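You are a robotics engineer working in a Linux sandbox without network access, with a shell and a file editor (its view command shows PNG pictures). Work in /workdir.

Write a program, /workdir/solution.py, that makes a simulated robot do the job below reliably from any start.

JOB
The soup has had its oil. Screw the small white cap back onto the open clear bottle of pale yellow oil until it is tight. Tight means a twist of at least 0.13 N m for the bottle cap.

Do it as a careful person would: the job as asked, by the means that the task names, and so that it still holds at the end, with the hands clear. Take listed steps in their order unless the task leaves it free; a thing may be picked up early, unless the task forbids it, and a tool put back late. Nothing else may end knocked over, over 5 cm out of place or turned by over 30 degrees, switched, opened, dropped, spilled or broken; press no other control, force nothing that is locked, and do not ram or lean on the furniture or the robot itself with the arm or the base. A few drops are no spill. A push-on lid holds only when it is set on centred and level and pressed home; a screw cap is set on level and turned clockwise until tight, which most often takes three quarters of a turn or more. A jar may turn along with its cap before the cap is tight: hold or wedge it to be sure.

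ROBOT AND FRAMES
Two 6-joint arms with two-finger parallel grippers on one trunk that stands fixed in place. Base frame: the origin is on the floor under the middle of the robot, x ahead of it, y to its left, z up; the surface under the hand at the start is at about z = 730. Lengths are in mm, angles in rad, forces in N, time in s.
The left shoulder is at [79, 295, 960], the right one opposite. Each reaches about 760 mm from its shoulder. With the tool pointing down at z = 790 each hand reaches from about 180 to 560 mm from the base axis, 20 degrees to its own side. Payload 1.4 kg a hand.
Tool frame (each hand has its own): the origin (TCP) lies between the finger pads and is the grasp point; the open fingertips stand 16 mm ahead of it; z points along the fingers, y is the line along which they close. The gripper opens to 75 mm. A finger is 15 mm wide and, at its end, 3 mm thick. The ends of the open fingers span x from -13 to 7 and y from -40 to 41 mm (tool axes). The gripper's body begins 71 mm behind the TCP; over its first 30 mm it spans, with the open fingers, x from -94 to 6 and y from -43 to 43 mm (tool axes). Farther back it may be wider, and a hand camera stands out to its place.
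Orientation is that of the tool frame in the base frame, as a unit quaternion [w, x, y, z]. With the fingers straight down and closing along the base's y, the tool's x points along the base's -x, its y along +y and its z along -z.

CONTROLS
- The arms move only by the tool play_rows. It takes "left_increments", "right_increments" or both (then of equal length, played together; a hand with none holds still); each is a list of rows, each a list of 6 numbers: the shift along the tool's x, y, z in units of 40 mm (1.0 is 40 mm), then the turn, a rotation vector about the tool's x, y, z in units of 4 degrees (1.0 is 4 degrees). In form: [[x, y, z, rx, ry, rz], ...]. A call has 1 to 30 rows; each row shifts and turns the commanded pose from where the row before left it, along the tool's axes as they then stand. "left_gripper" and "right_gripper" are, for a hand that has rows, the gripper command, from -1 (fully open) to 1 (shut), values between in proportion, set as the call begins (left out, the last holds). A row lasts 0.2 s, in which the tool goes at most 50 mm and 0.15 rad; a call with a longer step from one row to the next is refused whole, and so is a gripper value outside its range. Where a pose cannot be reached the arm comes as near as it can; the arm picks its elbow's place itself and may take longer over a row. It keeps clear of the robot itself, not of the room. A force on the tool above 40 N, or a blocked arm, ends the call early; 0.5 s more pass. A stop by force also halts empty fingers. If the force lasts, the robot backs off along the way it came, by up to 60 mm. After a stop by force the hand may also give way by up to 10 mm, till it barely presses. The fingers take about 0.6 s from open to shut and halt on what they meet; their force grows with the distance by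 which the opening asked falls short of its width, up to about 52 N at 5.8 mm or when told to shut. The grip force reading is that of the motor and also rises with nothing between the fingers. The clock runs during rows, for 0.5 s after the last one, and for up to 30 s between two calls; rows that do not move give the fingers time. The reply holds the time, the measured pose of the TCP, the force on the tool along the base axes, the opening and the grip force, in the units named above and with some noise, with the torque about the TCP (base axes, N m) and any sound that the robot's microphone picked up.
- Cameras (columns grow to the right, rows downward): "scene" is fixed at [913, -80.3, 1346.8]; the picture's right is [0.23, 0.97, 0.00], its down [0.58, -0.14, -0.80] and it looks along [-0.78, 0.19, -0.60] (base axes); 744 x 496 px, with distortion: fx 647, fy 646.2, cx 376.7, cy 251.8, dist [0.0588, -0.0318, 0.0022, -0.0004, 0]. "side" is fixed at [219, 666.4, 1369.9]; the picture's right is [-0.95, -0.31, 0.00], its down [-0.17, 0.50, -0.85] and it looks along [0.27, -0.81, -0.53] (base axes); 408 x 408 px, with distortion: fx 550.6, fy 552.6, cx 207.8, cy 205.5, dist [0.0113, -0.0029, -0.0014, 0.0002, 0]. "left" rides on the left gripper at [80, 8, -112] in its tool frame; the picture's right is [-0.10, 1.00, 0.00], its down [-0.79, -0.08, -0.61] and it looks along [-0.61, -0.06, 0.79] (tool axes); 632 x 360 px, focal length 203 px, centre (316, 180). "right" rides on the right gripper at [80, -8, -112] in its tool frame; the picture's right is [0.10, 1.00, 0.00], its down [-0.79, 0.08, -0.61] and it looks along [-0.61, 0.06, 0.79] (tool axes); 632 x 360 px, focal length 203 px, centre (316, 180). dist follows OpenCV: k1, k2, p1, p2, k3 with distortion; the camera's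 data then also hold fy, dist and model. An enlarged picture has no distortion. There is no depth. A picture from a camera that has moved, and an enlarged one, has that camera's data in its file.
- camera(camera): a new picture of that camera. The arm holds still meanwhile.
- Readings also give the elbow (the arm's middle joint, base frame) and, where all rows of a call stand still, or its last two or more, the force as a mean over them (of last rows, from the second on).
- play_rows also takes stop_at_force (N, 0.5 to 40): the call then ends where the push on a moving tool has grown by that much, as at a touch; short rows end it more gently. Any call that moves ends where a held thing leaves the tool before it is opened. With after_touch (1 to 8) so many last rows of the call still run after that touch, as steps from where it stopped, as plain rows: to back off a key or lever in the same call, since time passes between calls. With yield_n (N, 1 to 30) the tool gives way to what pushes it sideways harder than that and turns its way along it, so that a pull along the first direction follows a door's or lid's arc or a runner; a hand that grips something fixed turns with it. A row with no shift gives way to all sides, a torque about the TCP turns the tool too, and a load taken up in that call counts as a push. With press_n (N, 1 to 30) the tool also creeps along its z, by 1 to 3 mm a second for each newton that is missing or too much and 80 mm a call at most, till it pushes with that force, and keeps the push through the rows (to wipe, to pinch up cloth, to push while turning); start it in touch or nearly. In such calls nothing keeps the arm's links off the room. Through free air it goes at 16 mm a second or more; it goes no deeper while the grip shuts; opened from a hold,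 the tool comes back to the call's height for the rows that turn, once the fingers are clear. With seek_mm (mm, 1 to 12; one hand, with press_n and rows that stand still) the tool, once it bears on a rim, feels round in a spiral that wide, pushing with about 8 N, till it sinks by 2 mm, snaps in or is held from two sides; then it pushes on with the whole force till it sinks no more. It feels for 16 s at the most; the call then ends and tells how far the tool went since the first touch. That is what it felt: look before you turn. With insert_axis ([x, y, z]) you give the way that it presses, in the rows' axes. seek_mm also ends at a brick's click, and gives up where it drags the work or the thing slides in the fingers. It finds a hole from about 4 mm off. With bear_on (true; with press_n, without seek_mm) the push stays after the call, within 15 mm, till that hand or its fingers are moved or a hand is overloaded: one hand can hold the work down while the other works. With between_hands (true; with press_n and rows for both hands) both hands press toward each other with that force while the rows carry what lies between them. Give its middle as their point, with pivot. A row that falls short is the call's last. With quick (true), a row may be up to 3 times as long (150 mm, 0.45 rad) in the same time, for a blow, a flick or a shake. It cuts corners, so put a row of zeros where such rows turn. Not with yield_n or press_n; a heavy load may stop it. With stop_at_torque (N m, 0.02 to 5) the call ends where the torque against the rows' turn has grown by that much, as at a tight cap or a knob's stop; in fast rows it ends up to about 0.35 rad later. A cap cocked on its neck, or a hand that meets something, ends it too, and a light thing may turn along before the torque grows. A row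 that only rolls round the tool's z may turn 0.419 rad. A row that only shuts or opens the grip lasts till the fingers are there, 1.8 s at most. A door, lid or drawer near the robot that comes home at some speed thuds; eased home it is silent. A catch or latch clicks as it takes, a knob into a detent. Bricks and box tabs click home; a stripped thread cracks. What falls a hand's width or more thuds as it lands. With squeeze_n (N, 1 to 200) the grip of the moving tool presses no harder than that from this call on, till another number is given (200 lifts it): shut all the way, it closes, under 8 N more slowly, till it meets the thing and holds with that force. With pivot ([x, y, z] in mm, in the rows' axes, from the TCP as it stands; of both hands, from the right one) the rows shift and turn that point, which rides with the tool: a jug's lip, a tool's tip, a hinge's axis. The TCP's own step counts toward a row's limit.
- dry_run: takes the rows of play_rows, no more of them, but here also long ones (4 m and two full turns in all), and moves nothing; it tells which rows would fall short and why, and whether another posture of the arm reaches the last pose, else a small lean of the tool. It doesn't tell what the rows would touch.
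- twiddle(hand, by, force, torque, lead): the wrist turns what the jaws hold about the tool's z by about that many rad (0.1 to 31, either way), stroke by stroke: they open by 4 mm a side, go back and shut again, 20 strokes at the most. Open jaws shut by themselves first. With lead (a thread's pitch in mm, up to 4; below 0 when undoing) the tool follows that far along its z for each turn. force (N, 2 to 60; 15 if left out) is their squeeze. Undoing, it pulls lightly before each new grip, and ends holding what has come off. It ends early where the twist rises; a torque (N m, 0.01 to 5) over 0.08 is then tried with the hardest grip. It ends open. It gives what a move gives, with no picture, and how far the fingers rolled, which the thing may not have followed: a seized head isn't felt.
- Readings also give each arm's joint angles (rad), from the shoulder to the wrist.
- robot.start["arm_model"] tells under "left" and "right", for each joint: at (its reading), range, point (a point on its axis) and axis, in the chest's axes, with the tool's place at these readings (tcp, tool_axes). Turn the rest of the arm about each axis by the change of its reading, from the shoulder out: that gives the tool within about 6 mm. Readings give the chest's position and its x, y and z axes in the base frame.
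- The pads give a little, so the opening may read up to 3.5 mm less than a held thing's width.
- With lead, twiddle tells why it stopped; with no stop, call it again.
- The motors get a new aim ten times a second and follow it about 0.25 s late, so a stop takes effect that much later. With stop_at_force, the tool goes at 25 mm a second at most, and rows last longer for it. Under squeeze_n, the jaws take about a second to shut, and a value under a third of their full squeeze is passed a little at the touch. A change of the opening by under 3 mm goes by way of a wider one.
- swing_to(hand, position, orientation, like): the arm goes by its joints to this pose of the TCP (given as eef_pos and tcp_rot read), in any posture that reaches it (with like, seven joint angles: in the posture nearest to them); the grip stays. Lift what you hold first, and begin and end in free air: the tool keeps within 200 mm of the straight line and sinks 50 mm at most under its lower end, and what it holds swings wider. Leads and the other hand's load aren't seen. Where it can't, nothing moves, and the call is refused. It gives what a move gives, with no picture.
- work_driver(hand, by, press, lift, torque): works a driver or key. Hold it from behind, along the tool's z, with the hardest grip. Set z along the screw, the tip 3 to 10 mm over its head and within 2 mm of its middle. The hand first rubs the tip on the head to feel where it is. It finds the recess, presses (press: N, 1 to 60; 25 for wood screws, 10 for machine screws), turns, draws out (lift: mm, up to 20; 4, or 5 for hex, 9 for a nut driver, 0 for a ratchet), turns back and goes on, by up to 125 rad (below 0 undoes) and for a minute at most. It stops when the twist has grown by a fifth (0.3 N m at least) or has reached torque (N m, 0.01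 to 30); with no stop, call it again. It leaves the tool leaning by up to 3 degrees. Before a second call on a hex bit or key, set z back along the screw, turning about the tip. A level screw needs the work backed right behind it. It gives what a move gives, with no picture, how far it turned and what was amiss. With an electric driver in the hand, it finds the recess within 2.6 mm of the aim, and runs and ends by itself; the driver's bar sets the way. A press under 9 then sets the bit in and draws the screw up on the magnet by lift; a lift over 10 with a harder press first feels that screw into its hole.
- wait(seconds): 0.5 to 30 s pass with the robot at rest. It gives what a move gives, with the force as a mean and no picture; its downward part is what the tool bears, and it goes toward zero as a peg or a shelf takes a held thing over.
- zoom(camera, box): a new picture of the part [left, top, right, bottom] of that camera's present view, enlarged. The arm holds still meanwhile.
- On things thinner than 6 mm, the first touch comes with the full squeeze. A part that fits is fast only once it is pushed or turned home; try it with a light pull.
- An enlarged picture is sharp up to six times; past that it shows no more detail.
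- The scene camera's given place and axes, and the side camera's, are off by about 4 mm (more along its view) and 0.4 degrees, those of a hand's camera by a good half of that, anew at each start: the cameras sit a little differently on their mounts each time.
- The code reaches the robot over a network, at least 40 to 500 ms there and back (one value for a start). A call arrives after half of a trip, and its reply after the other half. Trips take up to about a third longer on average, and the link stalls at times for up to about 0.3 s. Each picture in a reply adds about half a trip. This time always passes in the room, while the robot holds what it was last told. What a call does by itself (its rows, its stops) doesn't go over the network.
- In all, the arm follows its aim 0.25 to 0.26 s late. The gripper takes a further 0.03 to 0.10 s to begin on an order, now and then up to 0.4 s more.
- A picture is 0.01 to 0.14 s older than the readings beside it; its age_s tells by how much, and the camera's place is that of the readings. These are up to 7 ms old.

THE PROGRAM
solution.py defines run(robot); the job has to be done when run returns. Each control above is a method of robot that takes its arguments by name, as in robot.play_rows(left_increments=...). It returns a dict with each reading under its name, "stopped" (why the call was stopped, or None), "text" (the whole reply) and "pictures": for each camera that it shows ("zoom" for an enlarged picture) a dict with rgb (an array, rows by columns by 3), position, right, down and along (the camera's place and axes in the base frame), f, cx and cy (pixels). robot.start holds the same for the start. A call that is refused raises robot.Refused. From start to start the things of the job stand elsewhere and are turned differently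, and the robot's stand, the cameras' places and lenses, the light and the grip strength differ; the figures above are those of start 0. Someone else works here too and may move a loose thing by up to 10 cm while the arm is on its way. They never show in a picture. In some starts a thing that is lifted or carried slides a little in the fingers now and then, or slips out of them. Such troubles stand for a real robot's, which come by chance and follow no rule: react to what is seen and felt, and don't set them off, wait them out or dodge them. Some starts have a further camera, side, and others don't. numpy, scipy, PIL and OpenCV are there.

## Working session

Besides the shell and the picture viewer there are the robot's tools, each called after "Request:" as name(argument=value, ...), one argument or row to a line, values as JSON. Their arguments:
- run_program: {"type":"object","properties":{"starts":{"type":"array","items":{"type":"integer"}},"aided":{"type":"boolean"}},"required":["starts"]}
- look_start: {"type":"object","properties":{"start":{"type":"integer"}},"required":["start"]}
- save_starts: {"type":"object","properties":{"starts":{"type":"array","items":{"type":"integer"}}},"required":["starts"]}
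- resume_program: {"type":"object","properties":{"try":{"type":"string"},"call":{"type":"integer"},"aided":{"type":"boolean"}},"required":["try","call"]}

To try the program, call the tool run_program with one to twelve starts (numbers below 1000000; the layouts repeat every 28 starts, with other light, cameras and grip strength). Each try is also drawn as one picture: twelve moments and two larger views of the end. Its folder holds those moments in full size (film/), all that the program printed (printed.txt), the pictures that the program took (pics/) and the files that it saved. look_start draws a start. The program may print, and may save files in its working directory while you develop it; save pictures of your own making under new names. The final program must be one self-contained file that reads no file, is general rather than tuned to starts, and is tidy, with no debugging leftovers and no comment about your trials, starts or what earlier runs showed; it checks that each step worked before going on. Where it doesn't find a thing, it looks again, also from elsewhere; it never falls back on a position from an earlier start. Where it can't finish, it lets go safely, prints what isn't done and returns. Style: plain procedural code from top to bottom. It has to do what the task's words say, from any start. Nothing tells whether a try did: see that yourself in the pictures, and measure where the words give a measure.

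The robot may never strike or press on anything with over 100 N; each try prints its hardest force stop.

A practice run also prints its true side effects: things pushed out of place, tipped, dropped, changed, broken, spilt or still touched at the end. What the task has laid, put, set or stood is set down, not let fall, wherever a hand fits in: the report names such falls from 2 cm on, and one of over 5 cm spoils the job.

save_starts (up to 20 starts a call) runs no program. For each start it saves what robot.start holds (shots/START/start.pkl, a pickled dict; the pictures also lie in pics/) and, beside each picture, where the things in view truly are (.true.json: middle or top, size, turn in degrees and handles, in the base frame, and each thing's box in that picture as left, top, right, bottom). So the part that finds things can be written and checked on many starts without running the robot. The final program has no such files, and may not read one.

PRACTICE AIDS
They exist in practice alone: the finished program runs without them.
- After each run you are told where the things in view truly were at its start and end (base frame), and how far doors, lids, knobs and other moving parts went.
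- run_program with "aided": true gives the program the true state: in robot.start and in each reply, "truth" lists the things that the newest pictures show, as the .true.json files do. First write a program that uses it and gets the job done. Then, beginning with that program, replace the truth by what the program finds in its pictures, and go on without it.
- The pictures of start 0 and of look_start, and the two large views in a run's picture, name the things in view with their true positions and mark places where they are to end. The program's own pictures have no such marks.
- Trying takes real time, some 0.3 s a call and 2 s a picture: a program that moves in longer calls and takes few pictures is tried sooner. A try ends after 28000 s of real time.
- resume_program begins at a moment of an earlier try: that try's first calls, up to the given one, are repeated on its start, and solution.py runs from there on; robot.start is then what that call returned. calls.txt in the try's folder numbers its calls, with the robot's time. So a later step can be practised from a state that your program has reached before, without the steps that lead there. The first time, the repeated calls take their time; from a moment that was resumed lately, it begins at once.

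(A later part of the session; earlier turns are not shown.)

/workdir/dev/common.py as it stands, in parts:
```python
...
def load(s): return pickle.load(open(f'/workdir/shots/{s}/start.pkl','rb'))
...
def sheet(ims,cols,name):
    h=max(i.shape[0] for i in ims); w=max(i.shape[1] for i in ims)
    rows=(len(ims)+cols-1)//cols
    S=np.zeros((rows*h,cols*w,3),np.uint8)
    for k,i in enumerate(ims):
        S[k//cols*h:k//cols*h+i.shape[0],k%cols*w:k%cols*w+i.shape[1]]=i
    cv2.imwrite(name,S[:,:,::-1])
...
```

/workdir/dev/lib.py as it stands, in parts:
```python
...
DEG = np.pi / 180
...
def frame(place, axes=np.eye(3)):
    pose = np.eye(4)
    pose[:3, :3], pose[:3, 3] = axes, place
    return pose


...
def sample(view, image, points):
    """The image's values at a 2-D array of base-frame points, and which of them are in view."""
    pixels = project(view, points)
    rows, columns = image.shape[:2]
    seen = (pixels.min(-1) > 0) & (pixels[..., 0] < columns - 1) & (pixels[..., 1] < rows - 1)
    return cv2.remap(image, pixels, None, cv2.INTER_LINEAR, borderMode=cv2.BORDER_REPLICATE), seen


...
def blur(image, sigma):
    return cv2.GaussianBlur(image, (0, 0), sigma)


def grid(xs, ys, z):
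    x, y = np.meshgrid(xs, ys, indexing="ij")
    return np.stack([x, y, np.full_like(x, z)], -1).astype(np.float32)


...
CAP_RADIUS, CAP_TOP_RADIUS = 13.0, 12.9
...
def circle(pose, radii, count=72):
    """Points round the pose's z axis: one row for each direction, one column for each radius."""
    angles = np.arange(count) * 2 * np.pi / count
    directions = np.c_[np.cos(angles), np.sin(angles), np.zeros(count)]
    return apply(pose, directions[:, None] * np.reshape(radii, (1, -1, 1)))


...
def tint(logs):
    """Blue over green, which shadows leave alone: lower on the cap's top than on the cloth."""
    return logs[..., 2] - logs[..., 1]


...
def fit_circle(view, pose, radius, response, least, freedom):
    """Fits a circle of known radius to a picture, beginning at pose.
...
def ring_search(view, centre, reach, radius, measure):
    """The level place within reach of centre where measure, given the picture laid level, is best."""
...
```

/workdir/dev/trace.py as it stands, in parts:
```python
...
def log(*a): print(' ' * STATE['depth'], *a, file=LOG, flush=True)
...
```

```bash
cd /workdir/dev; cat p8*.py
```

```text
# ---------------------------------------------------------------- finding the bottle and the cap

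PARKED = {"left": frame([370, 310, 990], tool_axes(-10 * DEG, 0)), "right": frame([330, -340, 1000], tool_axes(0, 0))}
LOOKOUTS = [frame(place, tool_axes(heading * DEG, tilt * DEG)) for place, heading, tilt in (
    ([480, 200, 970], 30, 10), ([410, 70, 990], -60, 0), ([560, 60, 990], -20, 20),
    ([480, -30, 1000], -40, 20), ([340, 160, 1000], -70, 15), ([560, 260, 990], 0, 20))]
# For each thing to be seen: its name, how it is searched for and measured, its height over the
# table, the least share of its circle that must show, and the first lookout.
SIGHTS = {"cap": ("upright cap", likely_caps, measure_cap, RIM_HEIGHT, 0.5, 0),
          "mouth": ("open bottle", likely_mouths, measure_mouth, BOTTLE_HEIGHT, 0.45, 1),
          "capped": ("closed bottle", likely_caps, measure_cap, BOTTLE_HEIGHT + 3, 0.4, 1)}


def fixed_views(world):
    return [without_robot(world, look(world, name)) for name in world["cameras"][:-2]]


def locate(world, sight, guess, reach=20, view=None):
    """The bottle's mouth or the cap's rim near guess, by the left camera; None if it is not there."""
    _, _, measure, height, least, _ = SIGHTS[sight]
    guess = np.r_[guess[:2], TABLE + height]
    point, share = measure(close_up(world, view or look(world, "left"), guess, reach + 30), guess, reach, 0.7)
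    # A circle just where it is expected may show a little less.
    return point if share >= least or (share >= 0.34 and np.linalg.norm(point - guess) < 4) else None


def find(world, sight, views):
    """Searches the whole table, from one lookout after another; adds the pictures to views."""
    name, likely, _, height, _, first = SIGHTS[sight]
    for pose in LOOKOUTS[first:] + LOOKOUTS[:first]:
        go_to(world, world["left"], pose)
        view = look(world, "left")
        views.append(without_robot(world, view))
        for guess in likely(views[-5:], height):
            point = locate(world, sight, guess, 15, view)
            if point is not None:
                return point
    raise Trouble(f"the {name} is nowhere to be seen")


def look_round(world):
    """Finds the bottle and the cap, and maps everything else."""
    views = world.pop("first views", [])
    for pose in (frame([390, -130, 990], tool_axes(80 * DEG, 0)), PARKED["right"]):
        go_to(world, world["right"], pose)
        views.append(without_robot(world, look(world, "right")))
    views += fixed_views(world)
    world["cap"] = find(world, "cap", views)
    world["mouth"] = find(world, "mouth", views)
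    world["tops"], world["table"] = map_table(views)
    for top, radius in ((world["mouth"], 36), (world["cap"], 28)):
        world["tops"][np.linalg.norm((MAP - top)[..., :2], axis=2) < radius] = 0


def look_down(world, top, heading):
    go_to(world, world["left"], frame(top + 72 * UP, tool_axes(heading, 0)))
    return look(world, "left")


def confirm_mouth(world, heading, reach):
    mouth = locate(world, "mouth", world["mouth"], 20, look_down(world, world["mouth"], heading))
    if mouth is None or np.linalg.norm(mouth - world["mouth"]) > reach:
        raise Trouble("the bottle is not where it was")
    world["mouth"] = mouth


# ---------------------------------------------------------------- taking and carrying

def still_held(world, thing):
    return thing["widths"][0] < world["left"]["width"] < thing["widths"][1]


def close_on(world, thing, pose):
    """Shuts the left hand at pose; where it has drifted meanwhile, it takes a new grip."""
    arm = world["left"]
    for last in (False, False, True):
        settle(world, arm, pose)
        if thing is not CAP:
            grip(world, arm, 0, 10)
        grip(world, arm, 0, thing["squeeze"])
        if not still_held(world, thing):
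            raise Trouble(f"the left hand missed the {thing['name']}")
        drift = (np.linalg.inv(pose) @ true_pose(arm))[:3, 3]
        if last or np.all(np.abs(drift) < [3.5, 6, 2.8]):
            return
        grip(world, arm, thing["opening"])


def take(world, thing, top, axes):
    """Takes a thing with the left hand, after a last look from close by; returns its top."""
    arm = world["left"]
    grip(world, arm, thing["opening"])
    go_to(world, arm, raised(grasp_pose(thing, top, axes), 48))
    view = look(world, "left")
    # Seen aslant, the cap on the bottle has no cloth behind it to show its edge.
    if thing is not CAPPED_BOTTLE:
        top = locate(world, thing["sight"], top, 20, view)
    if top is None:
        raise Trouble(f"the {thing['name']} is not where it was")
    pose = grasp_pose(thing, top, axes)
    move(world, arm, leaned(arm, raised(pose, 30)), raised(pose, 8), shift=10)
    move(world, arm, pose, shift=4)
    close_on(world, thing, pose)
    world["load"] = {"thing": thing, "from": true_pose(arm), "lift": 0}
    return top


def carry(world, goal, lift):
    """Carries the left hand's load level and low to goal, sets it down and lets go."""
    arm, load = world["left"], world["load"]
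    load["lift"], arm["bears"] = lift, load["thing"]["weight"]
    over = frame(np.r_[true_pose(arm)[:2, 3], goal[2, 3] + lift], goal[:3, :3])
    move(world, arm, over, shift=8)
    settle(world, arm, over, 4)
    move(world, arm, raised(goal, lift), shift=14)
    set_down(world, goal)


def set_down(world, goal):
    arm = world["left"]
    move(world, arm, raised(goal, 2), shift=5, free=False)
    arm["bears"] = 0.0
    for depth in (2, 6, 10):
        move(world, arm, raised(goal, -depth), shift=3, free=False)
        # A hand that stays far above the goal rests on a thing that has slid down in the fingers.
        if not 1.5 < true_pose(arm)[2, 3] - goal[2, 3] < 8:
            break
    thing = world.pop("load")["thing"]
    held = still_held(world, thing)
    grip(world, arm, thing["opening"])
    if not held:
        raise Trouble(f"the {thing['name']} slipped out of the fingers")


def shift_thing(world, thing, top, target, axes, lift):
    top = take(world, thing, top, axes)
    if thing is OPEN_BOTTLE:
        world.setdefault("home", top)
    carry(world, frame(np.r_[(target - top)[:2], 0]) @ world["load"]["from"], lift)


def free_left_hand(world):
    """Puts a load that is still held back where it came from, opens the hand and lifts it."""
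    arm, load = world["left"], world.get("load")
    if load and still_held(world, load["thing"]):
        if load["lift"]:
            carry(world, load["from"], load["lift"])
        else:
            go_to(world, arm, raised(load["from"], 14))
            set_down(world, load["from"])
    world.pop("load", None)
    arm["bears"] = 0.0
    if arm["width"] < 39:
        grip(world, arm, CAP["opening"])
    rise(world, arm)


def free_both_hands(world):
    right = world["right"]
    go_to(world, world["left"], PARKED["left"])
    world.pop("stroke", None)
    if right["width"] < OPEN - 5:
        grip(world, right, OPEN - 25)
        grip(world, right, OPEN)
    rise(world, right)


# ---------------------------------------------------------------- making room and holding the bottle

def bring_bottle_near(world):
    """Stands the bottle where both hands can work on it; returns the plan for holding it."""
    mouth = world["mouth"]
    plan = plan_hold(world, clearances(world), mouth, 10)
    if plan:
        return plan
    field = clearances(world, column(world["cap"], CAP_RADIUS))
    for place in free_places(world, field, mouth, 435):
        plan = np.linalg.norm((place - world["cap"])[:2]) > 110 and plan_hold(world, field, place, 20)
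        if plan:
            axes, lift, space = plan_carry(world, field, OPEN_BOTTLE, mouth, place)
            if space > -8:
                shift_thing(world, OPEN_BOTTLE, mouth, place, axes, lift)
                world["mouth"] = place
                return plan
    raise Trouble("there is no place where both hands reach the bottle")


def beside_holder(world, pose):
    """The clearances with the bottle, and the right hand at pose, as further obstacles."""
    holder = apply(pose, hand_parts(world["right"], OPEN)).reshape(-1, 3)
    return clearances(world, column(world["mouth"], BOTTLE_RADIUS), holder)


def bring_cap_near(world, plan):
    """Lays the cap where the left hand can take it from straight above while the bottle is held."""
    cap, later = world["cap"], beside_holder(world, hold_pose(world["mouth"], plan["heading"]))
    if plan_grasp(world, later, CAP, [cap], [0])[1] > 12:
        return
    field = clearances(world, column(world["mouth"], BOTTLE_RADIUS))
    for place in free_places(world, later, cap, 470):
        if plan_grasp(world, later, CAP, [place], [0])[1] > 18:
            axes, lift, space = plan_carry(world, field, CAP, cap, place)
            if space > 2:
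                shift_thing(world, CAP, cap, place, axes, lift)
                world["cap"] = place
                return
    raise Trouble("the left hand has no room to take the cap")


def bottle_picture(world):
    """The scene camera's log picture of the bottle's body; not a number where the robot hides it."""
    view = without_robot(world, look(world, "scene"))
    across, down = np.meshgrid(np.arange(-18, 18.0), np.arange(45, 140.0))
    points = world["mouth"] + across[..., None] * view["pose"][:3, 0] - down[..., None] * UP
    logs = np.where(view["rgb"].any(2, keepdims=True), np.log(view["rgb"].astype(np.float32) + 15), np.nan)
    return sample(view, logs, points)[0].ravel()


def likeness(one, other):
    shown = np.isfinite(one + other)
    return np.corrcoef(one[shown], other[shown])[0, 1] if shown.mean() > 0.15 else 1.0


def hold_bottle(world, plan):
    left, right, heading = world["left"], world["right"], plan["heading"]
    confirm_mouth(world, azimuth(left, world["mouth"]), 10)
    before, pose = bottle_picture(world), hold_pose(world["mouth"], heading)
    go_to(world, left, PARKED["left"])
    go_to(world, right, frame(pose[:3, 3] + 150 * UP - 40 * level(heading), tool_axes(heading, 45 * DEG)))
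    look(world, "right")
    for height in (180, 90):
        move(world, right, raised(pose, height))
        if likeness(bottle_picture(world), before) < 0.6:
            raise Trouble("the bottle is not where it was")
    move(world, right, raised(pose, 12), shift=15)
    move(world, right, pose, shift=5)
    settle(world, right, pose, 2)
    grip(world, right, 0, 10)
    grip(world, right, 0)
    check_holder(world)
    confirm_mouth(world, plan["stroke"][0], 20)
    world.update(stroke=plan["stroke"], turned=0.0)


def check_holder(world):
    if not 30 < world["right"]["width"] < 46:
        raise Trouble("the right hand does not hold the bottle")


# ---------------------------------------------------------------- putting the cap on

def fetch_cap(world):
    axes, space = plan_grasp(world, beside_holder(world, true_pose(world["right"])), CAP, [world["cap"]], [0])
    if space < 3:
        raise Trouble("the left hand has no room to take the cap")
    world["cap"] = take(world, CAP, world["cap"], axes)
    world["cap as load"] = world["load"]


def cap_in_hand(world, view, expected):
    """The middle of the cap's rim in the left tool's frame."""
    arm = world["left"]
    if not still_held(world, CAP):
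        raise Trouble("the cap slipped out of the fingers")
    guess = apply(true_pose(arm), expected)
    point, share = measure_cap(close_up(world, view, guess, 30), guess, 6, 1.0)
    rim = apply(np.linalg.inv(true_pose(arm)), point)
    if share < 0.3 or np.any(np.abs(rim - [1, 0, 5.5]) > [6, 4, 5]):
        raise Trouble("the cap has shifted in the fingers")
    return rim


def try_on_neck(world, rim, heading):
    """Lowers the held cap at places round the measured mouth; tells whether it sank over the neck."""
    arm, axes, mouth = world["left"], tool_axes(heading, 0), world["mouth"] + RIM_HEIGHT * UP
    drift, depths = np.zeros(3), []
    for count in range(12):
        # A touch lower than expected means that the camera judged its distance short.
        ahead = np.clip(0.65 * (min(depths, default=0.7) - 0.7), -2.5, 2.5) * level(heading)
        target = mouth + ahead + 0.75 * np.sqrt(max(count - 1, 0)) * level(2.4 * count)
        touching = frame(target - drift - axes @ rim, axes)
        if count == 0:
            move(world, arm, raised(touching, 8), shift=8)
            settle(world, arm, raised(touching, 8), 1.2)
        move(world, arm, raised(touching, 5), raised(touching, -7), shift=2.5)
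        miss = apply(true_pose(arm), rim) - target
        drift[:2] += 0.7 * miss[:2]
        depths.append(-miss[2])
        if depths[-1] > 3:
            move(world, arm, raised(touching, -18), shift=2.5)
            if (target - apply(true_pose(arm), rim))[2] > 7.5:
                return still_held(world, CAP)
    return False


def seat_cap(world):
    """Sets the cap level on the neck; returns where its rim then is."""
    arm, axes = world["left"], tool_axes(world["stroke"][0], 0)
    rim = apply(np.linalg.inv(true_pose(arm)), world["cap"]) * [1, 0, 1]
    for _ in range(3):
        go_to(world, arm, frame(world["mouth"] + 56 * UP - axes @ rim, axes))
        view = look(world, "left")
        rim = cap_in_hand(world, view, rim)
        mouth = locate(world, "mouth", world["mouth"], 8, view)
        if mouth is not None:
            world["mouth"] = mouth
        if try_on_neck(world, rim, world["stroke"][0]):
            del world["load"]
            return apply(true_pose(arm), rim)
    raise Trouble("the cap does not go onto the neck")


def turn_cap(world, rim, start, angle):
    """Turns the left hand from start, clockwise about the cap."""
    pose = frame(rim) @ frame(0, rot(-angle * UP)) @ frame(-rim) @ start
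    return move(world, world["left"], pose, turn=0.06, free=False)


def regrip(world, rim, heading):
    arm, pose = world["left"], grasp_pose(CAP, rim - 2 * UP, tool_axes(heading, 0))
    grip(world, arm, 40)
    move(world, arm, pose, shift=10)
    settle(world, arm, pose, 2)


def tighten(world, rim):
    """Turns the cap, stroke by stroke and pushing lightly, till it is tight.

    The wrist's own friction is what it feels while the cap runs free; only the rest counts as twist."""
    arm, (first, last) = world["left"], world["stroke"]
    strained, step = 0.0, 16 * DEG
    friction = world.setdefault("friction", [0.08])
    for _ in range(16):
        grip(world, arm, 0, 28)
        if not still_held(world, CAP):
            raise Trouble("the cap is not between the fingers")
        check_holder(world)
        start, angle, arm["bears"] = true_pose(arm), 0.0, -3.0
        while angle < first - last - 0.01:
            step = min(step, first - last - angle)
            angle, world["turned"] = angle + step, world["turned"] + step
            reply = turn_cap(world, rim, start, angle)
            if reply["stopped"]:
                break
            felt = reply["left_moment"][2]
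            twist = felt - np.clip(np.median(friction[:12]), 0.05, 0.2)
            friction.append(felt)
            strained = strained + step if twist > 0.17 else 0.0
            if twist > TIGHT or strained > 50 * DEG:
                arm["bears"], world["twist"] = 0.0, twist
                grip(world, arm, 40)
                return
            step = (3 if twist > 0.08 else 8 if world["turned"] > 150 * DEG else 16) * DEG
        arm["bears"] = 0.0
        regrip(world, rim, first)
    raise Trouble("the cap turns and turns without getting tight")


def unscrew(world, rim):
    """Turns the cap back by more than it has been turned on; it is then the left hand's load again."""
    arm, (first, last) = world["left"], world["stroke"]
    for _ in range(int((world["turned"] + 30 * DEG) / (first - last)) + 1):
        regrip(world, rim, last)
        grip(world, arm, 0, 28)
        turn_cap(world, rim, true_pose(arm), last - first)
    world["load"] = world["cap as load"]


def cap_on_bottle(world):
    """Where the cap's rim is, if it covers the mouth of the held bottle; else None."""
    view = look_down(world, world["mouth"], world["stroke"][0])
    if locate(world, "mouth", world["mouth"], 12, view) is not None:
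        return None
    rim = locate(world, "capped", world["mouth"], 6, view)
    return np.r_[(world["mouth"] if rim is None else rim)[:2], world["mouth"][2] + 4]


# ---------------------------------------------------------------- the job

TIGHT = 0.28  # N m: about twice the least twist that counts as tight
LEAST_TURN = 160 * DEG


def close_bottle(world):
    rim = cap_on_bottle(world) if "stroke" in world else None
    if rim is None:
        free_both_hands(world)
        look_round(world)
        plan = bring_bottle_near(world)
        bring_cap_near(world, plan)
        hold_bottle(world, plan)
        fetch_cap(world)
        rim = seat_cap(world)
    else:
        regrip(world, rim, world["stroke"][0])
    tighten(world, rim)
    if world["turned"] < LEAST_TURN and "unscrewed" not in world:
        world["unscrewed"] = True
        unscrew(world, rim)
        raise Trouble("the cap binds too soon, so it may be cocked")
    top = cap_on_bottle(world)
    if top is None:
        raise Trouble("the cap is not on the bottle")
    world.update(top=top, closed=True)


def put_bottle_back(world):
    thing = CAPPED_BOTTLE if "closed" in world else OPEN_BOTTLE
    free_both_hands(world)
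    go_to(world, world["right"], PARKED["right"])
    top = world.pop("top", None)
    if top is not None:
        top = locate(world, thing["sight"], top, 20, look_down(world, top, azimuth(world["left"], top)))
    if top is None:
        top = find(world, thing["sight"], fixed_views(world))
    home = np.r_[world["home"][:2], top[2]]
    if np.linalg.norm(home - top) > 25:
        axes, lift, _ = plan_carry(world, clearances(world), thing, top, home)
        if axes is None:
            raise Trouble("there is no way to carry the bottle back")
        shift_thing(world, thing, top, home, axes, lift)


def insist(world, step, tries):
    """Does a step, beginning anew with an empty left hand after each trouble; tells whether it got done."""
    for _ in range(tries):
        try:
            free_left_hand(world)
            step(world)
            return True
        except (Trouble, world["robot"].Refused, cv2.error, ValueError) as trouble:
            print("Trouble:", trouble)
    return False


def run(robot):
    world = make_world(robot)
    world["first views"] = [without_robot(world, view) for view in world["views"]]
    if insist(world, close_bottle, 5):
        print(f"The cap is on and tight: {world['twist']:.2f} N m after {world['turned'] / DEG:.0f} degrees.")
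    else:
        print("Not done: the cap is not tight on the bottle.")
    if "home" in world and not insist(world, put_bottle_back, 3):
        print("Not done: the bottle is not back in its place.")
    if not insist(world, free_both_hands, 3):
        print("Not done: the hands are not clear.")
```

```bash
cd /workdir/dev; cat sv.py; cat t26.py; cat trace.py post.py; cat sum.py; ls ../runs | tail -20; grep -n "Trouble\|ENTER\|cap" ../runs/049_start697748/log.txt | head -80
```

```text
# usage: sv.py run cols scale tag-substring...
import sys
from common import *
d=sorted(glob.glob('/workdir/runs/*'+sys.argv[1]))[-1]; V=pickle.load(open(d+'/views.pkl','rb'))
import re
ims=[]; sc=float(sys.argv[3])
for t,v in V:
    if any(re.search(p,t) for p in sys.argv[4:]):
        i=(255*(v['rgb']/255.)**0.75).astype(np.uint8); k=sc*632/i.shape[1]; i=cv2.resize(i,None,fx=k,fy=k,interpolation=cv2.INTER_AREA); cv2.putText(i,t,(4,16),0,0.55,(255,255,0),2); ims.append(i)
sheet(ims,int(sys.argv[2]),'/workdir/v/a.png'); print(d,len(ims))
import glob,re,pickle,numpy as np
from lib import *
R=[]
for d in sorted(glob.glob('/workdir/runs/0[2-9]*_start*')):
    try: V=pickle.load(open(d+'/views.pkl','rb'))
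    except Exception: continue
    for t,v in V:
        if re.fullmatch(r'\d+cap',t) and v['share']>=.34 and v['found'][2]>760:
            inner,rim=sample(v,v['rgb'].astype(np.float32),circle(frame(v['found']),[5,CAP_TOP_RADIUS-1]))[0].mean((0,2))
            R.append((round(float(inner/rim),2),d.split('/')[-1],t,round(v['share'],2)))
R.sort(); print(len(R)); [print(r) for r in R[:6]]


import pickle, traceback, time, functools
np.set_printoptions(precision=1, suppress=True, linewidth=220)
LOG = open('log.txt', 'w'); SAVED = []; STATE = {'depth': 0, 'robot': None, 'world': None}
def log(*a): print(' ' * STATE['depth'], *a, file=LOG, flush=True)
def keep(tag, view): SAVED.append((f"{STATE['robot'].n}{tag}", {k: v for k, v in view.items() if k not in ('arm', 'print', 'slope')}))
def brief(x):
    if isinstance(x, np.ndarray) and x.shape == (4, 4): return f'{x[:3, 3]}{brief(x[:3, :3])}'
    if isinstance(x, np.ndarray) and x.shape == (3, 3): return f'<h{np.arctan2(-x[0, 1], x[1, 1]) / DEG:.0f} t{np.arccos(np.clip(-x[2, 2], -1, 1)) / DEG:.0f}>'
    if isinstance(x, np.ndarray): return str(x) if x.size < 8 else '_'
    if isinstance(x, dict): return '' if 'robot' in x else x.get('hand') or x.get('name') or ' '.join(f'{k}={np.array(v) / DEG}' for k, v in x.items())
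    if isinstance(x, (tuple, list)): return '(' + ' '.join(brief(y) for y in x[:4]) + ')'
    if isinstance(x, (float, np.floating)): return f'{x:.2f}'
    return str(x)
class Spy:
    def __init__(self, robot): self.robot, self.start, self.Refused, self.n, self.t = robot, robot.start, robot.Refused, 0, 0
    def __getattr__(self, name):
        def call(**k):
            r = getattr(self.robot, name)(**k); self.n += 1; self.t = r.get('t', self.t); self.last = r
            if name in ('camera', 'zoom'): return r
            extra = [l[:170] for l in r['text'].split('\n') if not l.startswith(('left_', 'right_', 'chest', 't:')) and 'joints allow' not in l]
            if extra: log(f'#{self.n} !!', *extra[:3])
            if STATE.get('loud'): log(f'#{self.n}', brief(true_pose(STATE['world']['left'])), 'F', r['left_force'], 'Mz', r['left_moment'][2], r['right_moment'][2], 'w', r['left_grip_width'], r['right_eef_pos'])
            return r
        return call
def traced(name, enter=False):
    f = globals()[name]
    def g(*a, **k):
        if enter: log(f'#{STATE["robot"].n} t={STATE["robot"].t:.0f} {name}', *[brief(x) for x in a])
        if name in STASH: stash(STATE['world'], name, args=a[1:])
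        STATE['depth'] += enter
        try: r = f(*a, **k)
        except Trouble as e:
            STATE['depth'] -= enter
            if not getattr(e, 'told', 0): e.told = 1; log(f'#{STATE["robot"].n} TROUBLE in', name, e)
            raise
        STATE['depth'] -= enter
        if not enter or r is not None: log(name, *([] if enter else [brief(x) for x in a]), '->', brief(r))
        return r
    globals()[name] = g
def watch(name, after):
    f = globals()[name]
    def g(*a, **k):
        r = f(*a, **k); after(r, *a, **k); return r
    globals()[name] = g
for n in ENTER: traced(n, True)
for n in LEAVE: traced(n)
def _m(tag):
    def after(r, view, guess, *a, **k): keep(tag, dict(view, guess=guess, found=r[0], share=r[1])); log(f'#{STATE["robot"].n} {tag} {guess} -> {r[0] - guess} share {r[1]:.2f}')
    return after
watch('measure_cap', _m('cap')); watch('measure_mouth', _m('mouth'))
SIGHTS = {k: (*v[:2], globals()[v[2].__name__], *v[3:]) for k, v in SIGHTS.items()}
watch('make_world', lambda r, *a: STATE.update(world=r))
watch('map_table', lambda r, views: (SAVED.append(('map', dict(tops=r[0].copy(), table=r[1]))), [keep('over', v) for v in views]))
watch('survey', lambda r, w, n, p: r['matches'] < 40 and len(w['views']) > 1 and log('few matches', n, r['matches']))
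watch('grip', lambda r, w, arm, o, s=200: o == 0 and s != 28 and log('grip', arm['hand'], s, '->', r))
watch('settle', lambda r, w, arm, g, within=1.4: np.linalg.norm(gap(true_pose(arm), g)[:3]) > within and log('settle left', gap(true_pose(arm), g)[:3]))
_run = run
def run(robot):
    STATE['robot'] = Spy(robot); t = time.time()
    try: (globals().get('job') or _run)(STATE['robot'])
    except Exception: log(traceback.format_exc()[-500:]); print('CRASH', traceback.format_exc()[-150:])
    log('end', STATE['robot'].n, STATE['robot'].t, 'real', round(time.time() - t))
    pickle.dump(SAVED, open('views.pkl', 'wb'))
def stash(w, name, **extra):
    pickle.dump(({k: v for k, v in w.items() if k != 'robot'}, extra), open(name + '.pkl', 'wb'))
def unstash(robot, path):
    import glob
    d, extra = pickle.load(open(sorted(glob.glob('/workdir/runs/' + path))[-1], 'rb')); d['robot'] = robot; [d[h].setdefault('aim in doubt', False) for h in ('left', 'right')]; STATE['world'] = d
    return d, extra

_move = move
def move(world, arm, *g, **k):
    r = _move(world, arm, *g, **k)
    if k.get('turn') == 0.06: STATE['st'].append(f"{r['left_moment'][2]*100:.0f}/{-r['right_moment'][2]*100:.0f}")
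    if k.get('shift') == 2.5: log('peck', rot(-world['stroke'][0] * UP) @ (apply(true_pose(arm), STATE['rim']) - world['mouth'] - RIM_HEIGHT * UP), 'F', r['left_force'][2])
    if arm['bears'] > 0 and np.linalg.norm(gap(g[-1], true_pose(arm))[:3]) > 5: log('loaded off', gap(g[-1], true_pose(arm))[:3], 'w', arm['width'])
    return r
_try = try_on_neck
def try_on_neck(w, rim, a): STATE['rim'] = rim; return _try(w, rim, a)
STATE['st'] = []
def _flush(w):
    if STATE['st']:
        l = STATE['robot'].last; log(f'#{STATE["robot"].n} stroke', true_pose(w['left'])[:3, 3] - w['mouth'], 'w', l['left_grip_width'], l['right_grip_width'], *STATE['st']); STATE['st'] = []
_grip = grip
def grip(w, *a): _flush(w); return _grip(w, *a)
watch('likeness', lambda r, *a: r < .9 and log('likeness', r))
watch('tighten', lambda r, w, rim: log('tighten ->', round(w['turned'], 2)))
watch('insist', lambda r, w, step, n: r or log('GAVE UP', step.__name__))
# usage: sum.py runprefix : one line per start
import sys, glob, re
for d in sorted(glob.glob(f'/workdir/runs/{sys.argv[1]}_start*'), key=lambda d: int(d.split('start')[-1])):
    s=int(d.split('start')[-1]); L=open(d+'/log.txt').read().split('\n')
    f=lambda p: [l.strip() for l in L if re.search(p,l)]
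    pecks=f('^ *peck'); last=f('stroke \[')
    print(f'== {s} (L{s%28})', 'carries', len(f(r't=\d+ carry')), 'pecks', len(pecks), pecks[-1][5:] if pecks else '', 'turn', [round(float(l.split('->')[1])*57.3) for l in f('tighten ->')], ' '.join(last[-1].split()[-5:]) if last else '', (f('^ end') or [''])[0])
    for l in f('TROUBLE|!!|GAVE|Error|likeness|loaded off|few matches'): print('    ', l[:170])
    low=[l for l in f('share') if 0.3<float(l.split()[-1])<0.55 or ('cap' in l and float(l.split()[-1])<0.55)]
    for l in low[:4]: print('    low', l)
048_start28012
048_start28019
048_start28020
048_start28022
048_start28026
048_start777738
049_start122822
049_start164590
049_start184132
049_start211828
049_start228493
049_start230995
049_start349908
049_start371216
049_start550539
049_start669451
049_start697748
049_start80014
050_start697748
051_start697748
2:  #10 cap [588.  140.  744.8] -> [-0.4  0.2  0.4] share 0.99
6:  #13 t=45 bring_cap_near  heading=70.0 stroke=[68.5 23.5]
7:   plan_carry  _ cap [587.6 140.2 745.2] [500.  140.  745.2] -> (<h-17 t24> 18 20)
8:   #13 t=45 take  cap [587.6 140.2 745.2] <h-17 t24>
9:    #18 cap [587.6 140.2 744.8] -> [ 2.8 -2.3 -0.4] share 0.32
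10:   #18 TROUBLE in take the cap is not where it was
12:  #29 cap [588.  139.  744.8] -> [-2.   0.6  0.1] share 0.99
16:  #32 t=122 bring_cap_near  heading=70.0 stroke=[68.7 23.7]
17:   plan_carry  _ cap [586.  139.6 744.9] [500.  140.  744.9] -> (<h-17 t24> 18 20)
18:   #32 t=122 take  cap [586.  139.6 744.9] <h-17 t24>
19:    #37 cap [586.  139.6 744.8] -> [ 2.2 -0.1 -0.4] share 0.51
21:   #43 TROUBLE in take the left hand missed the cap
23:  #55 cap [588.  140.  744.8] -> [-1.3  0.1  0. ] share 0.96
27:  #58 t=210 bring_cap_near  heading=70.0 stroke=[68.7 23.7]
28:   plan_carry  _ cap [586.7 140.1 744.8] [500.  140.  744.8] -> (<h-17 t24> 18 20)
29:   #58 t=210 take  cap [586.7 140.1 744.8] <h-17 t24>
30:    #63 cap [586.7 140.1 744.8] -> [ 3.4 -1.5 -0.5] share 0.33
31:   #63 TROUBLE in take the cap is not where it was
33:  #74 cap [587.  139.  744.8] -> [-0.4  1.   0. ] share 1.00
37:  #77 t=285 bring_cap_near  heading=70.0 stroke=[68.8 23.8]
38:   plan_carry  _ cap [586.6 140.  744.8] [500.  140.  744.8] -> (<h-17 t24> 18 20)
39:   #77 t=285 take  cap [586.6 140.  744.8] <h-17 t24>
40:    #82 cap [586.6 140.  744.8] -> [ 0.8 -0.1  0. ] share 0.50
49:  #116 t=382 fetch_cap 
50:   #116 t=382 take  cap [500.  140.  744.8] <h-20 t0>
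51:    #121 cap [500.  140.  744.8] -> [ 1.4 -0.6 -0.4] share 0.93
54:  #125 t=411 seat_cap 
55:   #130 cap [353.   -9.7 927.1] -> [-1.  -1.  -0.2] share 0.54
56:   cap_in_hand  left [-1.7  0.   5.4] -> [-0.4  0.6  5.5]
61:  seat_cap -> [352.7 -11.6 874.5]
69:  #193 TROUBLE in tighten the cap is not between the fingers
71:  #195 t=540 cap_on_bottle 
73:   #199 cap [354.3 -11.4 878. ] -> [ 0.5  1.9 -1.1] share 0.78
74:  cap_on_bottle -> [354.8  -9.5 878. ]
76:  #202 TROUBLE in tighten the cap is not between the fingers
```

```bash
cd /workdir/dev; python3 sv.py 049_start697748 3 0.6 '^[0-9]+cap'; cat common.py; cat ../runs/049_start697748/log.txt | sed -n 40,90p
```

```text
/workdir/runs/049_start697748 11
import pickle, json, numpy as np, cv2, os, glob
def load(s): return pickle.load(open(f'/workdir/shots/{s}/start.pkl','rb'))
def truth(s):
    T={}
    for f in glob.glob(f'/workdir/shots/{s}/pics/*.true.json'):
        cam=f.split('_')[-1].split('.')[0]
        for t in json.load(open(f))['things']:
            k=(t['name'],tuple(t['centre']))
            T.setdefault(k,dict(t,boxes={}))['boxes'][cam]=t.get('box')
    return list(T.values())
def sheet(ims,cols,name):
    h=max(i.shape[0] for i in ims); w=max(i.shape[1] for i in ims)
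    rows=(len(ims)+cols-1)//cols
    S=np.zeros((rows*h,cols*w,3),np.uint8)
    for k,i in enumerate(ims):
        S[k//cols*h:k//cols*h+i.shape[0],k%cols*w:k%cols*w+i.shape[1]]=i
    cv2.imwrite(name,S[:,:,::-1])
def project(c,P):
    d=np.asarray(P,float)-c['position']
    z=d@c['along']; zz=np.maximum(z,1e-3); x=d@c['right']/zz; y=d@c['down']/zz
    if c.get('dist') is not None:
        k1,k2,p1,p2,k3=c['dist']; r=np.minimum(x*x+y*y,1.5); s=1+r*(k1+r*(k2+r*k3))
        x,y=x*s+2*p1*x*y+p2*(r+2*x*x),y*s+p1*(r+2*y*y)+2*p2*x*y
    return np.stack([c['f']*x+c['cx']-.5,c.get('fy',c['f'])*y+c['cy']-.5],-1)
def topview(c,z=730,x=(200,900),y=(-600,600),s=1.5):
    X,Y=np.meshgrid(np.arange(x[0],x[1],s),np.arange(y[0],y[1],s),indexing='ij')
    uv=project(c,np.stack([X,Y,np.full_like(X,z)],-1)).astype(np.float32)
    return cv2.remap(c['rgb'],uv[...,0],uv[...,1],cv2.INTER_LINEAR)
    #82 cap [586.6 140.  744.8] -> [ 0.8 -0.1  0. ] share 0.50
    grip left 22 -> 23.0
   take -> [587.4 139.9 744.8]
   #88 t=326 carry  [495.1 140.6 748.9]<h-17 t24> 18
  #93 t=334 hold_bottle  heading=70.0 stroke=[68.8 23.8]
   #97 mouth [354.9  -7.8 875. ] -> [-1.2 -1.9 -1. ] share 0.88
   grip right 10 -> 43.1
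   grip right 200 -> 42.6
   #116 mouth [353.7  -9.7 875. ] -> [ 0.2 -1.3 -0.7] share 0.78
  #116 t=382 fetch_cap 
   #116 t=382 take  cap [500.  140.  744.8] <h-20 t0>
    #121 cap [500.  140.  744.8] -> [ 1.4 -0.6 -0.4] share 0.93
    grip left 22 -> 23.9
   take -> [501.4 139.4 744.4]
  #125 t=411 seat_cap 
   #130 cap [353.   -9.7 927.1] -> [-1.  -1.  -0.2] share 0.54
   cap_in_hand  left [-1.7  0.   5.4] -> [-0.4  0.6  5.5]
   #131 mouth [353.9 -11.1 875. ] -> [ 0.4 -0.3 -1. ] share 0.76
   peck [ 0.1  0.1 -4.1] F 2.0
   peck [ -0.8   1.4 -14.4] F 4.0
   try_on_neck  [-0.4  0.6  5.5] 1.20 -> True
  seat_cap -> [352.7 -11.6 874.5]
  #136 t=437 tighten  [352.7 -11.6 874.5]
   #141 stroke [-2.8 -1.9  5.6] w 23.6 42.6 5/-3 6/-0 9/-1
   #148 stroke [-1.9 -1.6  2.8] w 24.6 42.6 12/1 8/-2 6/-3
   #155 stroke [-1.8 -1.7  2.9] w 24.0 42.6 9/-4 10/5 8/-8
   #164 stroke [-0.9 -1.2  1.7] w 24.6 42.6 3/-0 9/5 5/-3 1/1 7/-0
   #175 stroke [-1.6 -1.4  3.9] w 24.1 42.6 3/-0 9/1 11/-2 6/-7 10/-1 4/-2
   #188 stroke [ 0.3 -0.8  2.3] w 24.4 42.6 11/-3 10/2 14/5 20/12 18/7 23/8 25/14 30/13 29/18
  #193 TROUBLE in tighten the cap is not between the fingers
 #195 t=540 close_bottle 
  #195 t=540 cap_on_bottle 
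   #198 mouth [354.3 -11.4 875. ] -> [-3.7 -3.4  0. ] share 0.22
   #199 cap [354.3 -11.4 878. ] -> [ 0.5  1.9 -1.1] share 0.78
  cap_on_bottle -> [354.8  -9.5 878. ]
  #201 t=552 tighten  [354.8  -9.5 878. ]
  #202 TROUBLE in tighten the cap is not between the fingers
 GAVE UP g
 end 208 571.0 real 1359
```

View /workdir/v/a.png

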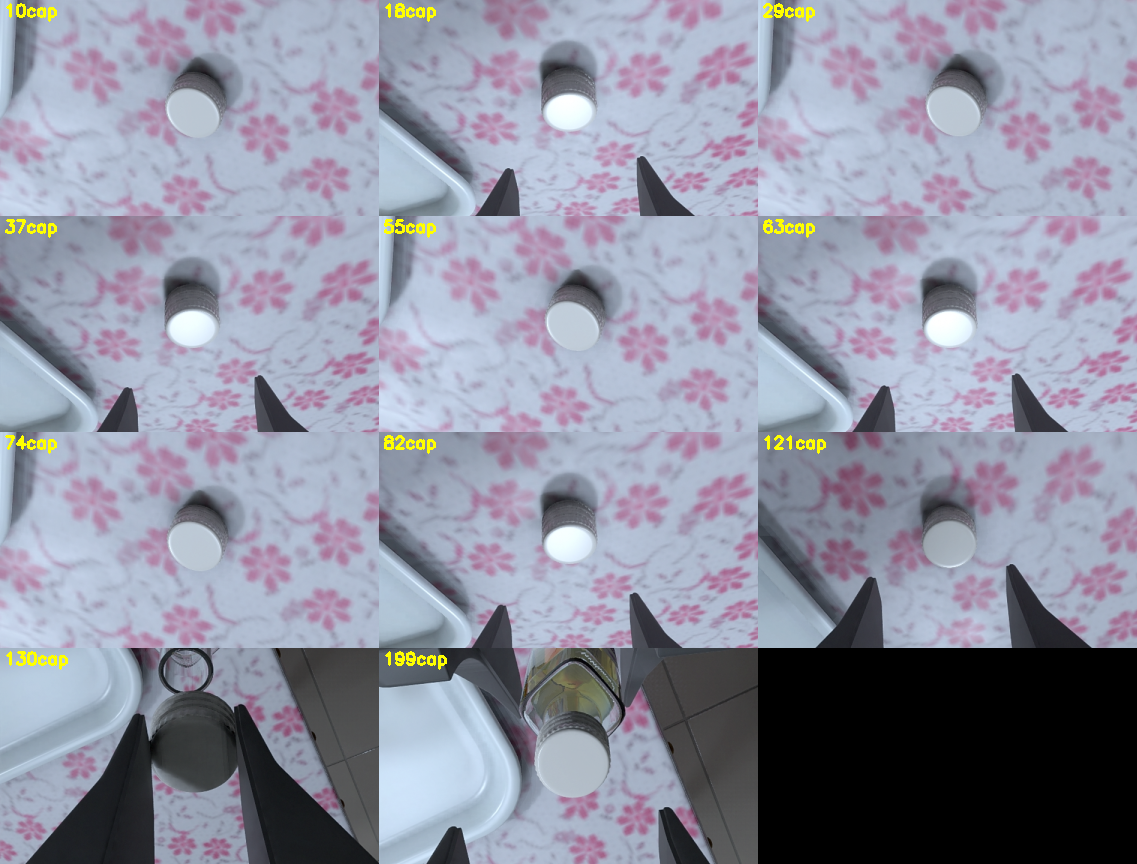

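```bash
cd /workdir/dev; cat > t32.py <<'EOF'
import glob,re,pickle,numpy as np
from multiprocessing import Pool
from lib import *
np.set_printoptions(precision=1, suppress=True, linewidth=220)
def end_of_glare(profiles):
    light = cv2.blur(np.log(profiles.mean(2) + 15), (3, 3))
    highest = np.maximum.accumulate(cv2.blur(light, (9, 1)), axis=1)
    return cv2.filter2D(np.clip(highest - light, 0, 0.3), -1, np.r_[[-1.0] * 7, 0, [1.0] * 7][None] / 7)
def one(d):
    R=[]
    try: V=pickle.load(open(d+'/views.pkl','rb'))
    except Exception: return R
    for t,v in V:
        if re.fullmatch(r'\d+cap',t) and 'guess' in v:
            g=v['guess']
            top=sample(v,v['rgb'].astype(np.float32),circle(frame(v['found']),[3,6,9]))[0]
            out=sample(v,v['rgb'].astype(np.float32),circle(frame(v['found']),[16,18,20]))[0]
            c=ring_search(v,v['found'],3,CAP_TOP_RADIUS,cap_measure)[0]
            p,s=fit_circle(v,frame(c),CAP_TOP_RADIUS,end_of_glare,0.08,[9,9,.7,.02,.02,.01])
            R.append((d.split('/')[-1],t,round(v['share'],2),round(s,2),p[:3,3]-v['found'],np.median(top,axis=(0,1)),np.median(out,axis=(0,1)),v['found'][2], v['found']-g))
    return R
if __name__=='__main__':
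    R=sum(Pool(4).map(one,sorted(glob.glob('/workdir/runs/0[3-9]*_start*'))),[])
    pickle.dump(R,open('/tmp/t32.pkl','wb')); print(len(R))
    print('bright tops'); [print(r) for r in R if r[5].min()>225]
    print('glare wins'); [print(r) for r in R if r[3]>r[2] and r[3]>0.34]
EOF
time python3 t32.py 2>&1 | cut -c1-220 | head -120; nproc
```

```text
447
bright tops
('032_start238', '37cap', np.float64(0.89), np.float64(0.5), array([ 2.9, -0.1, -0.4]), array([255. , 254.9, 255. ], dtype=float32), array([205.7, 187.6, 201.3], dtype=float32), np.float64(745.046983269942), array([ 0.6,
('032_start296', '18cap', np.float64(0.83), np.float64(0.42), array([ 2.6,  0.3, -0.3]), array([254.9, 254.9, 254.5], dtype=float32), array([206.2, 183.3, 189.9], dtype=float32), np.float64(745.1299786144721), array([ 0.
('035_start24', '18cap', np.float64(0.86), np.float64(0.36), array([ 2.6,  0.6, -0.2]), array([246.5, 250.5, 251.6], dtype=float32), array([179.9, 170.6, 181.1], dtype=float32), np.float64(745.3197038849212), array([ 0.2
('036_start329506', '42cap', np.float64(0.89), np.float64(0.44), array([ 2.9,  0. , -0.4]), array([249. , 238.4, 234. ], dtype=float32), array([200.2, 168. , 178.1], dtype=float32), np.float64(745.5647386664816), array([
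('036_start572095', '18cap', np.float64(0.82), np.float64(0.32), array([ 0.2, -2. , -0.1]), array([254.8, 254.7, 254.9], dtype=float32), array([181.7, 169.6, 188.4], dtype=float32), np.float64(745.2647249040177), array([
('036_start681135', '166cap', np.float64(0.82), np.float64(0.42), array([ 1.4,  1.2, -0.2]), array([228.1, 230.8, 239.5], dtype=float32), array([203.9, 169.8, 199. ], dtype=float32), np.float64(877.3825871412394), array(
('036_start681135', '174cap', np.float64(0.51), np.float64(0.36), array([ 1.4, -0.7, -0.1]), array([254.8, 254.8, 254.8], dtype=float32), array([243.3, 232.5, 251.6], dtype=float32), np.float64(878.1346542822282), array(
('047_start125330', '40cap', np.float64(0.89), np.float64(0.44), array([ 3.1,  0.1, -0.4]), array([237.8, 241.3, 243. ], dtype=float32), array([184.4, 160.6, 174.4], dtype=float32), np.float64(745.2882473836801), array([
('047_start26178', '38cap', np.float64(0.93), np.float64(0.43), array([ 3.2, -0.4, -0.4]), array([251.5, 249.6, 250.6], dtype=float32), array([211.9, 192.8, 213.3], dtype=float32), np.float64(744.9745507574065), array([-
('047_start505537', '43cap', np.float64(0.99), np.float64(0.33), array([ 1.2, -1.1, -0.2]), array([233. , 227.1, 238. ], dtype=float32), array([190. , 155.1, 183.3], dtype=float32), np.float64(744.8754617368246), array([
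('047_start505537', '73cap', np.float64(0.83), np.float64(0.35), array([ 2.8, -1.3, -0.7]), array([254.8, 254.8, 254.9], dtype=float32), array([196. , 178.4, 204.3], dtype=float32), np.float64(744.6358530873498), array([
('047_start777738', '40cap', np.float64(0.88), np.float64(0.4), array([ 3. , -0.3, -0.4]), array([249.1, 250.7, 250.7], dtype=float32), array([199.4, 175.8, 186. ], dtype=float32), np.float64(745.282416413374), array([-0
('048_start125330', '41cap', np.float64(0.88), np.float64(0.51), array([ 3.3,  0.1, -0.5]), array([237.9, 241.1, 243.1], dtype=float32), array([183.7, 162.3, 175.6], dtype=float32), np.float64(745.8307298329684), array([
('048_start28000', '71cap', np.float64(0.99), np.float64(0.54), array([ 0.8, -1. , -0.4]), array([246.4, 238.5, 231.7], dtype=float32), array([214.3, 168. , 185.4], dtype=float32), np.float64(745.234861374269), array([-1
('048_start28001', '10cap', np.float64(0.86), np.float64(0.38), array([ 0.7, -1.1, -0.2]), array([250. , 241.8, 244.6], dtype=float32), array([198.1, 159.4, 180.6], dtype=float32), np.float64(745.0155394677831), array([1
('048_start28001', '48cap', np.float64(0.85), np.float64(0.29), array([-0.2, -1.4, -0.1]), array([239.1, 232.5, 236.2], dtype=float32), array([181.7, 165. , 177. ], dtype=float32), np.float64(745.0225597499712), array([ 
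('048_start28011', '41cap', np.float64(0.65), np.float64(0.68), array([ 0.1, -1. , -0.7]), array([233. , 226.8, 228.8], dtype=float32), array([184.1, 136. , 159.4], dtype=float32), np.float64(745.4461560288482), array([ 
('048_start28011', '69cap', np.float64(0.86), np.float64(0.44), array([ 0.6, -1.1, -0.2]), array([235. , 230.8, 233.5], dtype=float32), array([202.7, 164.4, 190.5], dtype=float32), np.float64(745.0731987058331), array([-
('048_start28011', '100cap', np.float64(0.65), np.float64(0.61), array([ 0.3, -1.2, -0.6]), array([235.3, 229. , 231. ], dtype=float32), array([186.1, 136.2, 160.6], dtype=float32), np.float64(745.0971663094115), array([
('048_start28020', '58cap', 0.0, 0.0, array([-19.9, -19.9,   0. ]), array([254., 234., 229.], dtype=float32), array([254., 234., 229.], dtype=float32), np.float64(744.7999877929688), array([-31.9, -31.9,  -0. ]))
('048_start28020', '86cap', np.float64(0.94), np.float64(0.5), array([ 0.6,  2. , -0.2]), array([255. , 242.8, 230. ], dtype=float32), array([220.3, 149.7, 158.4], dtype=float32), np.float64(745.1428139930377), array([-1
('048_start28020', '147cap', np.float64(0.93), np.float64(0.58), array([ 0.5,  2.2, -0.3]), array([254.9, 252.5, 238.8], dtype=float32), array([230.4, 157.5, 167.4], dtype=float32), np.float64(745.3201012610592), array([
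('048_start28026', '55cap', np.float64(0.83), np.float64(0.54), array([ 2.8, -0.3, -0.4]), array([246.7, 235. , 227.4], dtype=float32), array([207.4, 182.9, 189.7], dtype=float32), np.float64(744.8456420859737), array([0
('048_start777738', '38cap', np.float64(0.86), np.float64(0.56), array([ 3.3, -0.3, -0.7]), array([244.4, 246.1, 246. ], dtype=float32), array([196. , 170.5, 182.5], dtype=float32), np.float64(745.4767729985307), array([
('049_start122822', '10cap', np.float64(0.99), np.float64(0.44), array([ 1.5,  0.7, -0.2]), array([235.8, 228.2, 229.6], dtype=float32), array([207.9, 166.3, 189.4], dtype=float32), np.float64(744.9598224491726), array([
('049_start122822', '18cap', np.float64(0.86), np.float64(0.53), array([ 2.9, -0.3, -0.4]), array([255. , 255. , 254.9], dtype=float32), array([228.5, 208.8, 226.5], dtype=float32), np.float64(745.2071230949568), array([
('049_start230995', '10cap', np.float64(0.96), np.float64(0.5), array([ 0.9, -1. , -0.4]), array([239. , 237.3, 246.2], dtype=float32), array([205.2, 168.4, 199.8], dtype=float32), np.float64(745.1425099486873), array([-
('049_start230995', '63cap', np.float64(0.9), np.float64(0.33), array([ 1.3,  0.7, -0.1]), array([245.9, 246.9, 254.6], dtype=float32), array([204.5, 166.4, 195.5], dtype=float32), np.float64(744.3827152377089), array([-
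('049_start550539', '18cap', np.float64(0.92), np.float64(0.51), array([ 3. , -0.5, -0.5]), array([254.5, 254.5, 254.8], dtype=float32), array([199.3, 183.3, 209.1], dtype=float32), np.float64(745.6717789583581), array([
('049_start669451', '18cap', np.float64(0.89), np.float64(0.17), array([-0.3,  0.3, -0. ]), array([231.4, 229.1, 237. ], dtype=float32), array([155.3, 140.1, 155.8], dtype=float32), np.float64(745.7391385835294), array([
('049_start697748', '18cap', np.float64(0.32), np.float64(0.33), array([-1.7, -0.9, -0.2]), array([240.1, 254.6, 254.9], dtype=float32), array([161.8, 171.2, 198.2], dtype=float32), np.float64(744.3988179536167), array([
('049_start697748', '37cap', np.float64(0.51), np.float64(0.29), array([ 1.3,  1. , -0.2]), array([231.9, 251.2, 255. ], dtype=float32), array([152.6, 157.3, 184.1], dtype=float32), np.float64(744.4112035185954), array([
('049_start697748', '63cap', np.float64(0.33), np.float64(0.35), array([-1.2, -1.6, -0.3]), array([241.8, 254.7, 255. ], dtype=float32), array([164.2, 172.8, 199.4], dtype=float32), np.float64(744.2989867893331), array([
('049_start697748', '82cap', np.float64(0.5), np.float64(0.28), array([ 0.6, -2.9, -0.1]), array([233.4, 252.7, 254.8], dtype=float32), array([155.2, 160.8, 185.8], dtype=float32), np.float64(744.8292675913183), array([ 
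('049_start80014', '39cap', np.float64(0.86), np.float64(0.42), array([ 2.3,  0.6, -0.4]), array([238.4, 238.7, 238.8], dtype=float32), array([190.1, 167.8, 179.9], dtype=float32), np.float64(745.2276814061078), array([-
glare wins
('036_start772658', '39cap', np.float64(0.58), np.float64(0.62), array([ 0.7, -2.7, -0.8]), array([171.1, 158.6, 150.1], dtype=float32), array([174.7, 120. , 137.4], dtype=float32), np.float64(744.8635234614072), array([
('047_start711013', '37cap', np.float64(0.6), np.float64(0.64), array([ 0.9, -4.7, -1. ]), array([137.4, 130.8, 128.8], dtype=float32), array([136. ,  92.1, 112.1], dtype=float32), np.float64(745.4680964950694), array([-
('047_start741048', '42cap', np.float64(0.6), np.float64(0.92), array([-0.3, -1. , -1.1]), array([214.1, 213.7, 215.3], dtype=float32), array([169.4, 125.4, 149.4], dtype=float32), np.float64(745.7515185803062), array([ 
('048_start28011', '41cap', np.float64(0.65), np.float64(0.68), array([ 0.1, -1. , -0.7]), array([233. , 226.8, 228.8], dtype=float32), array([184.1, 136. , 159.4], dtype=float32), np.float64(745.4461560288482), array([ 
('048_start28019', '87cap', np.float64(0.58), np.float64(0.68), array([ 1.1,  0.2, -0.3]), array([47.3, 40.5, 42.1], dtype=float32), array([196.7, 152.6, 177.7], dtype=float32), np.float64(744.8681926792389), array([3.3,
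('048_start28019', '139cap', np.float64(0.78), np.float64(0.94), array([ 1.2, -0.6, -1.4]), array([58.2, 50.5, 51.2], dtype=float32), array([184. , 152.6, 170. ], dtype=float32), np.float64(745.3644058553226), array([1.8
('049_start184132', '18cap', np.float64(0.58), np.float64(0.71), array([ 0.8, -3.9, -1.1]), array([177.2, 171.9, 171.9], dtype=float32), array([167.1, 118.6, 143.6], dtype=float32), np.float64(744.825072809995), array([ 
('049_start228493', '18cap', np.float64(0.65), np.float64(0.81), array([ 3.6, -4.4, -1.5]), array([164.9, 157.1, 152.4], dtype=float32), array([155.3, 130.7, 141.3], dtype=float32), np.float64(745.484359201483), array([ 
('049_start697748', '63cap', np.float64(0.33), np.float64(0.35), array([-1.2, -1.6, -0.3]), array([241.8, 254.7, 255. ], dtype=float32), array([164.2, 172.8, 199.4], dtype=float32), np.float64(744.2989867893331), array([
2
real	0m30.098s
user	0m51.450s
sys	0m1.159s
```

```bash
cd /workdir/dev; cat > t33.py <<'EOF'
import glob,re,pickle,numpy as np
from lib import *
from common import sheet
ims=[]
for run,tag in (('049_start697748','18cap'),('049_start697748','82cap'),('049_start697748','10cap'),('049_start550539','18cap'),('049_start228493','18cap'),('049_start184132','18cap')):
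    v=dict(pickle.load(open(f'/workdir/runs/{run}/views.pkl','rb')))[tag]
    o=np.arange(-24,24,0.2); g=v['guess']
    flat=sample(v,v['rgb'].astype(np.float32),grid(g[0]+o,g[1]+o,g[2]))[0]
    t=tint(np.log(blur(flat,1.5)+15)); t=np.clip((t-np.median(t))*600+128,0,255)
    a=flat.astype(np.uint8).copy(); b=np.dstack([t]*3).astype(np.uint8).copy()
    c=((v['found']-g)[:2]+24)/0.2
    for i in (a,b): 
        for k in range(36): cv2.circle(i,(int(c[1]+64.5*np.cos(k*10*DEG)),int(c[0]+64.5*np.sin(k*10*DEG))),1,(0,255,0),-1)
    ims.append(np.vstack([a,b]))
sheet(ims,6,'/workdir/v/a.png')
EOF
python3 t33.py
```

```text
(no output)
```

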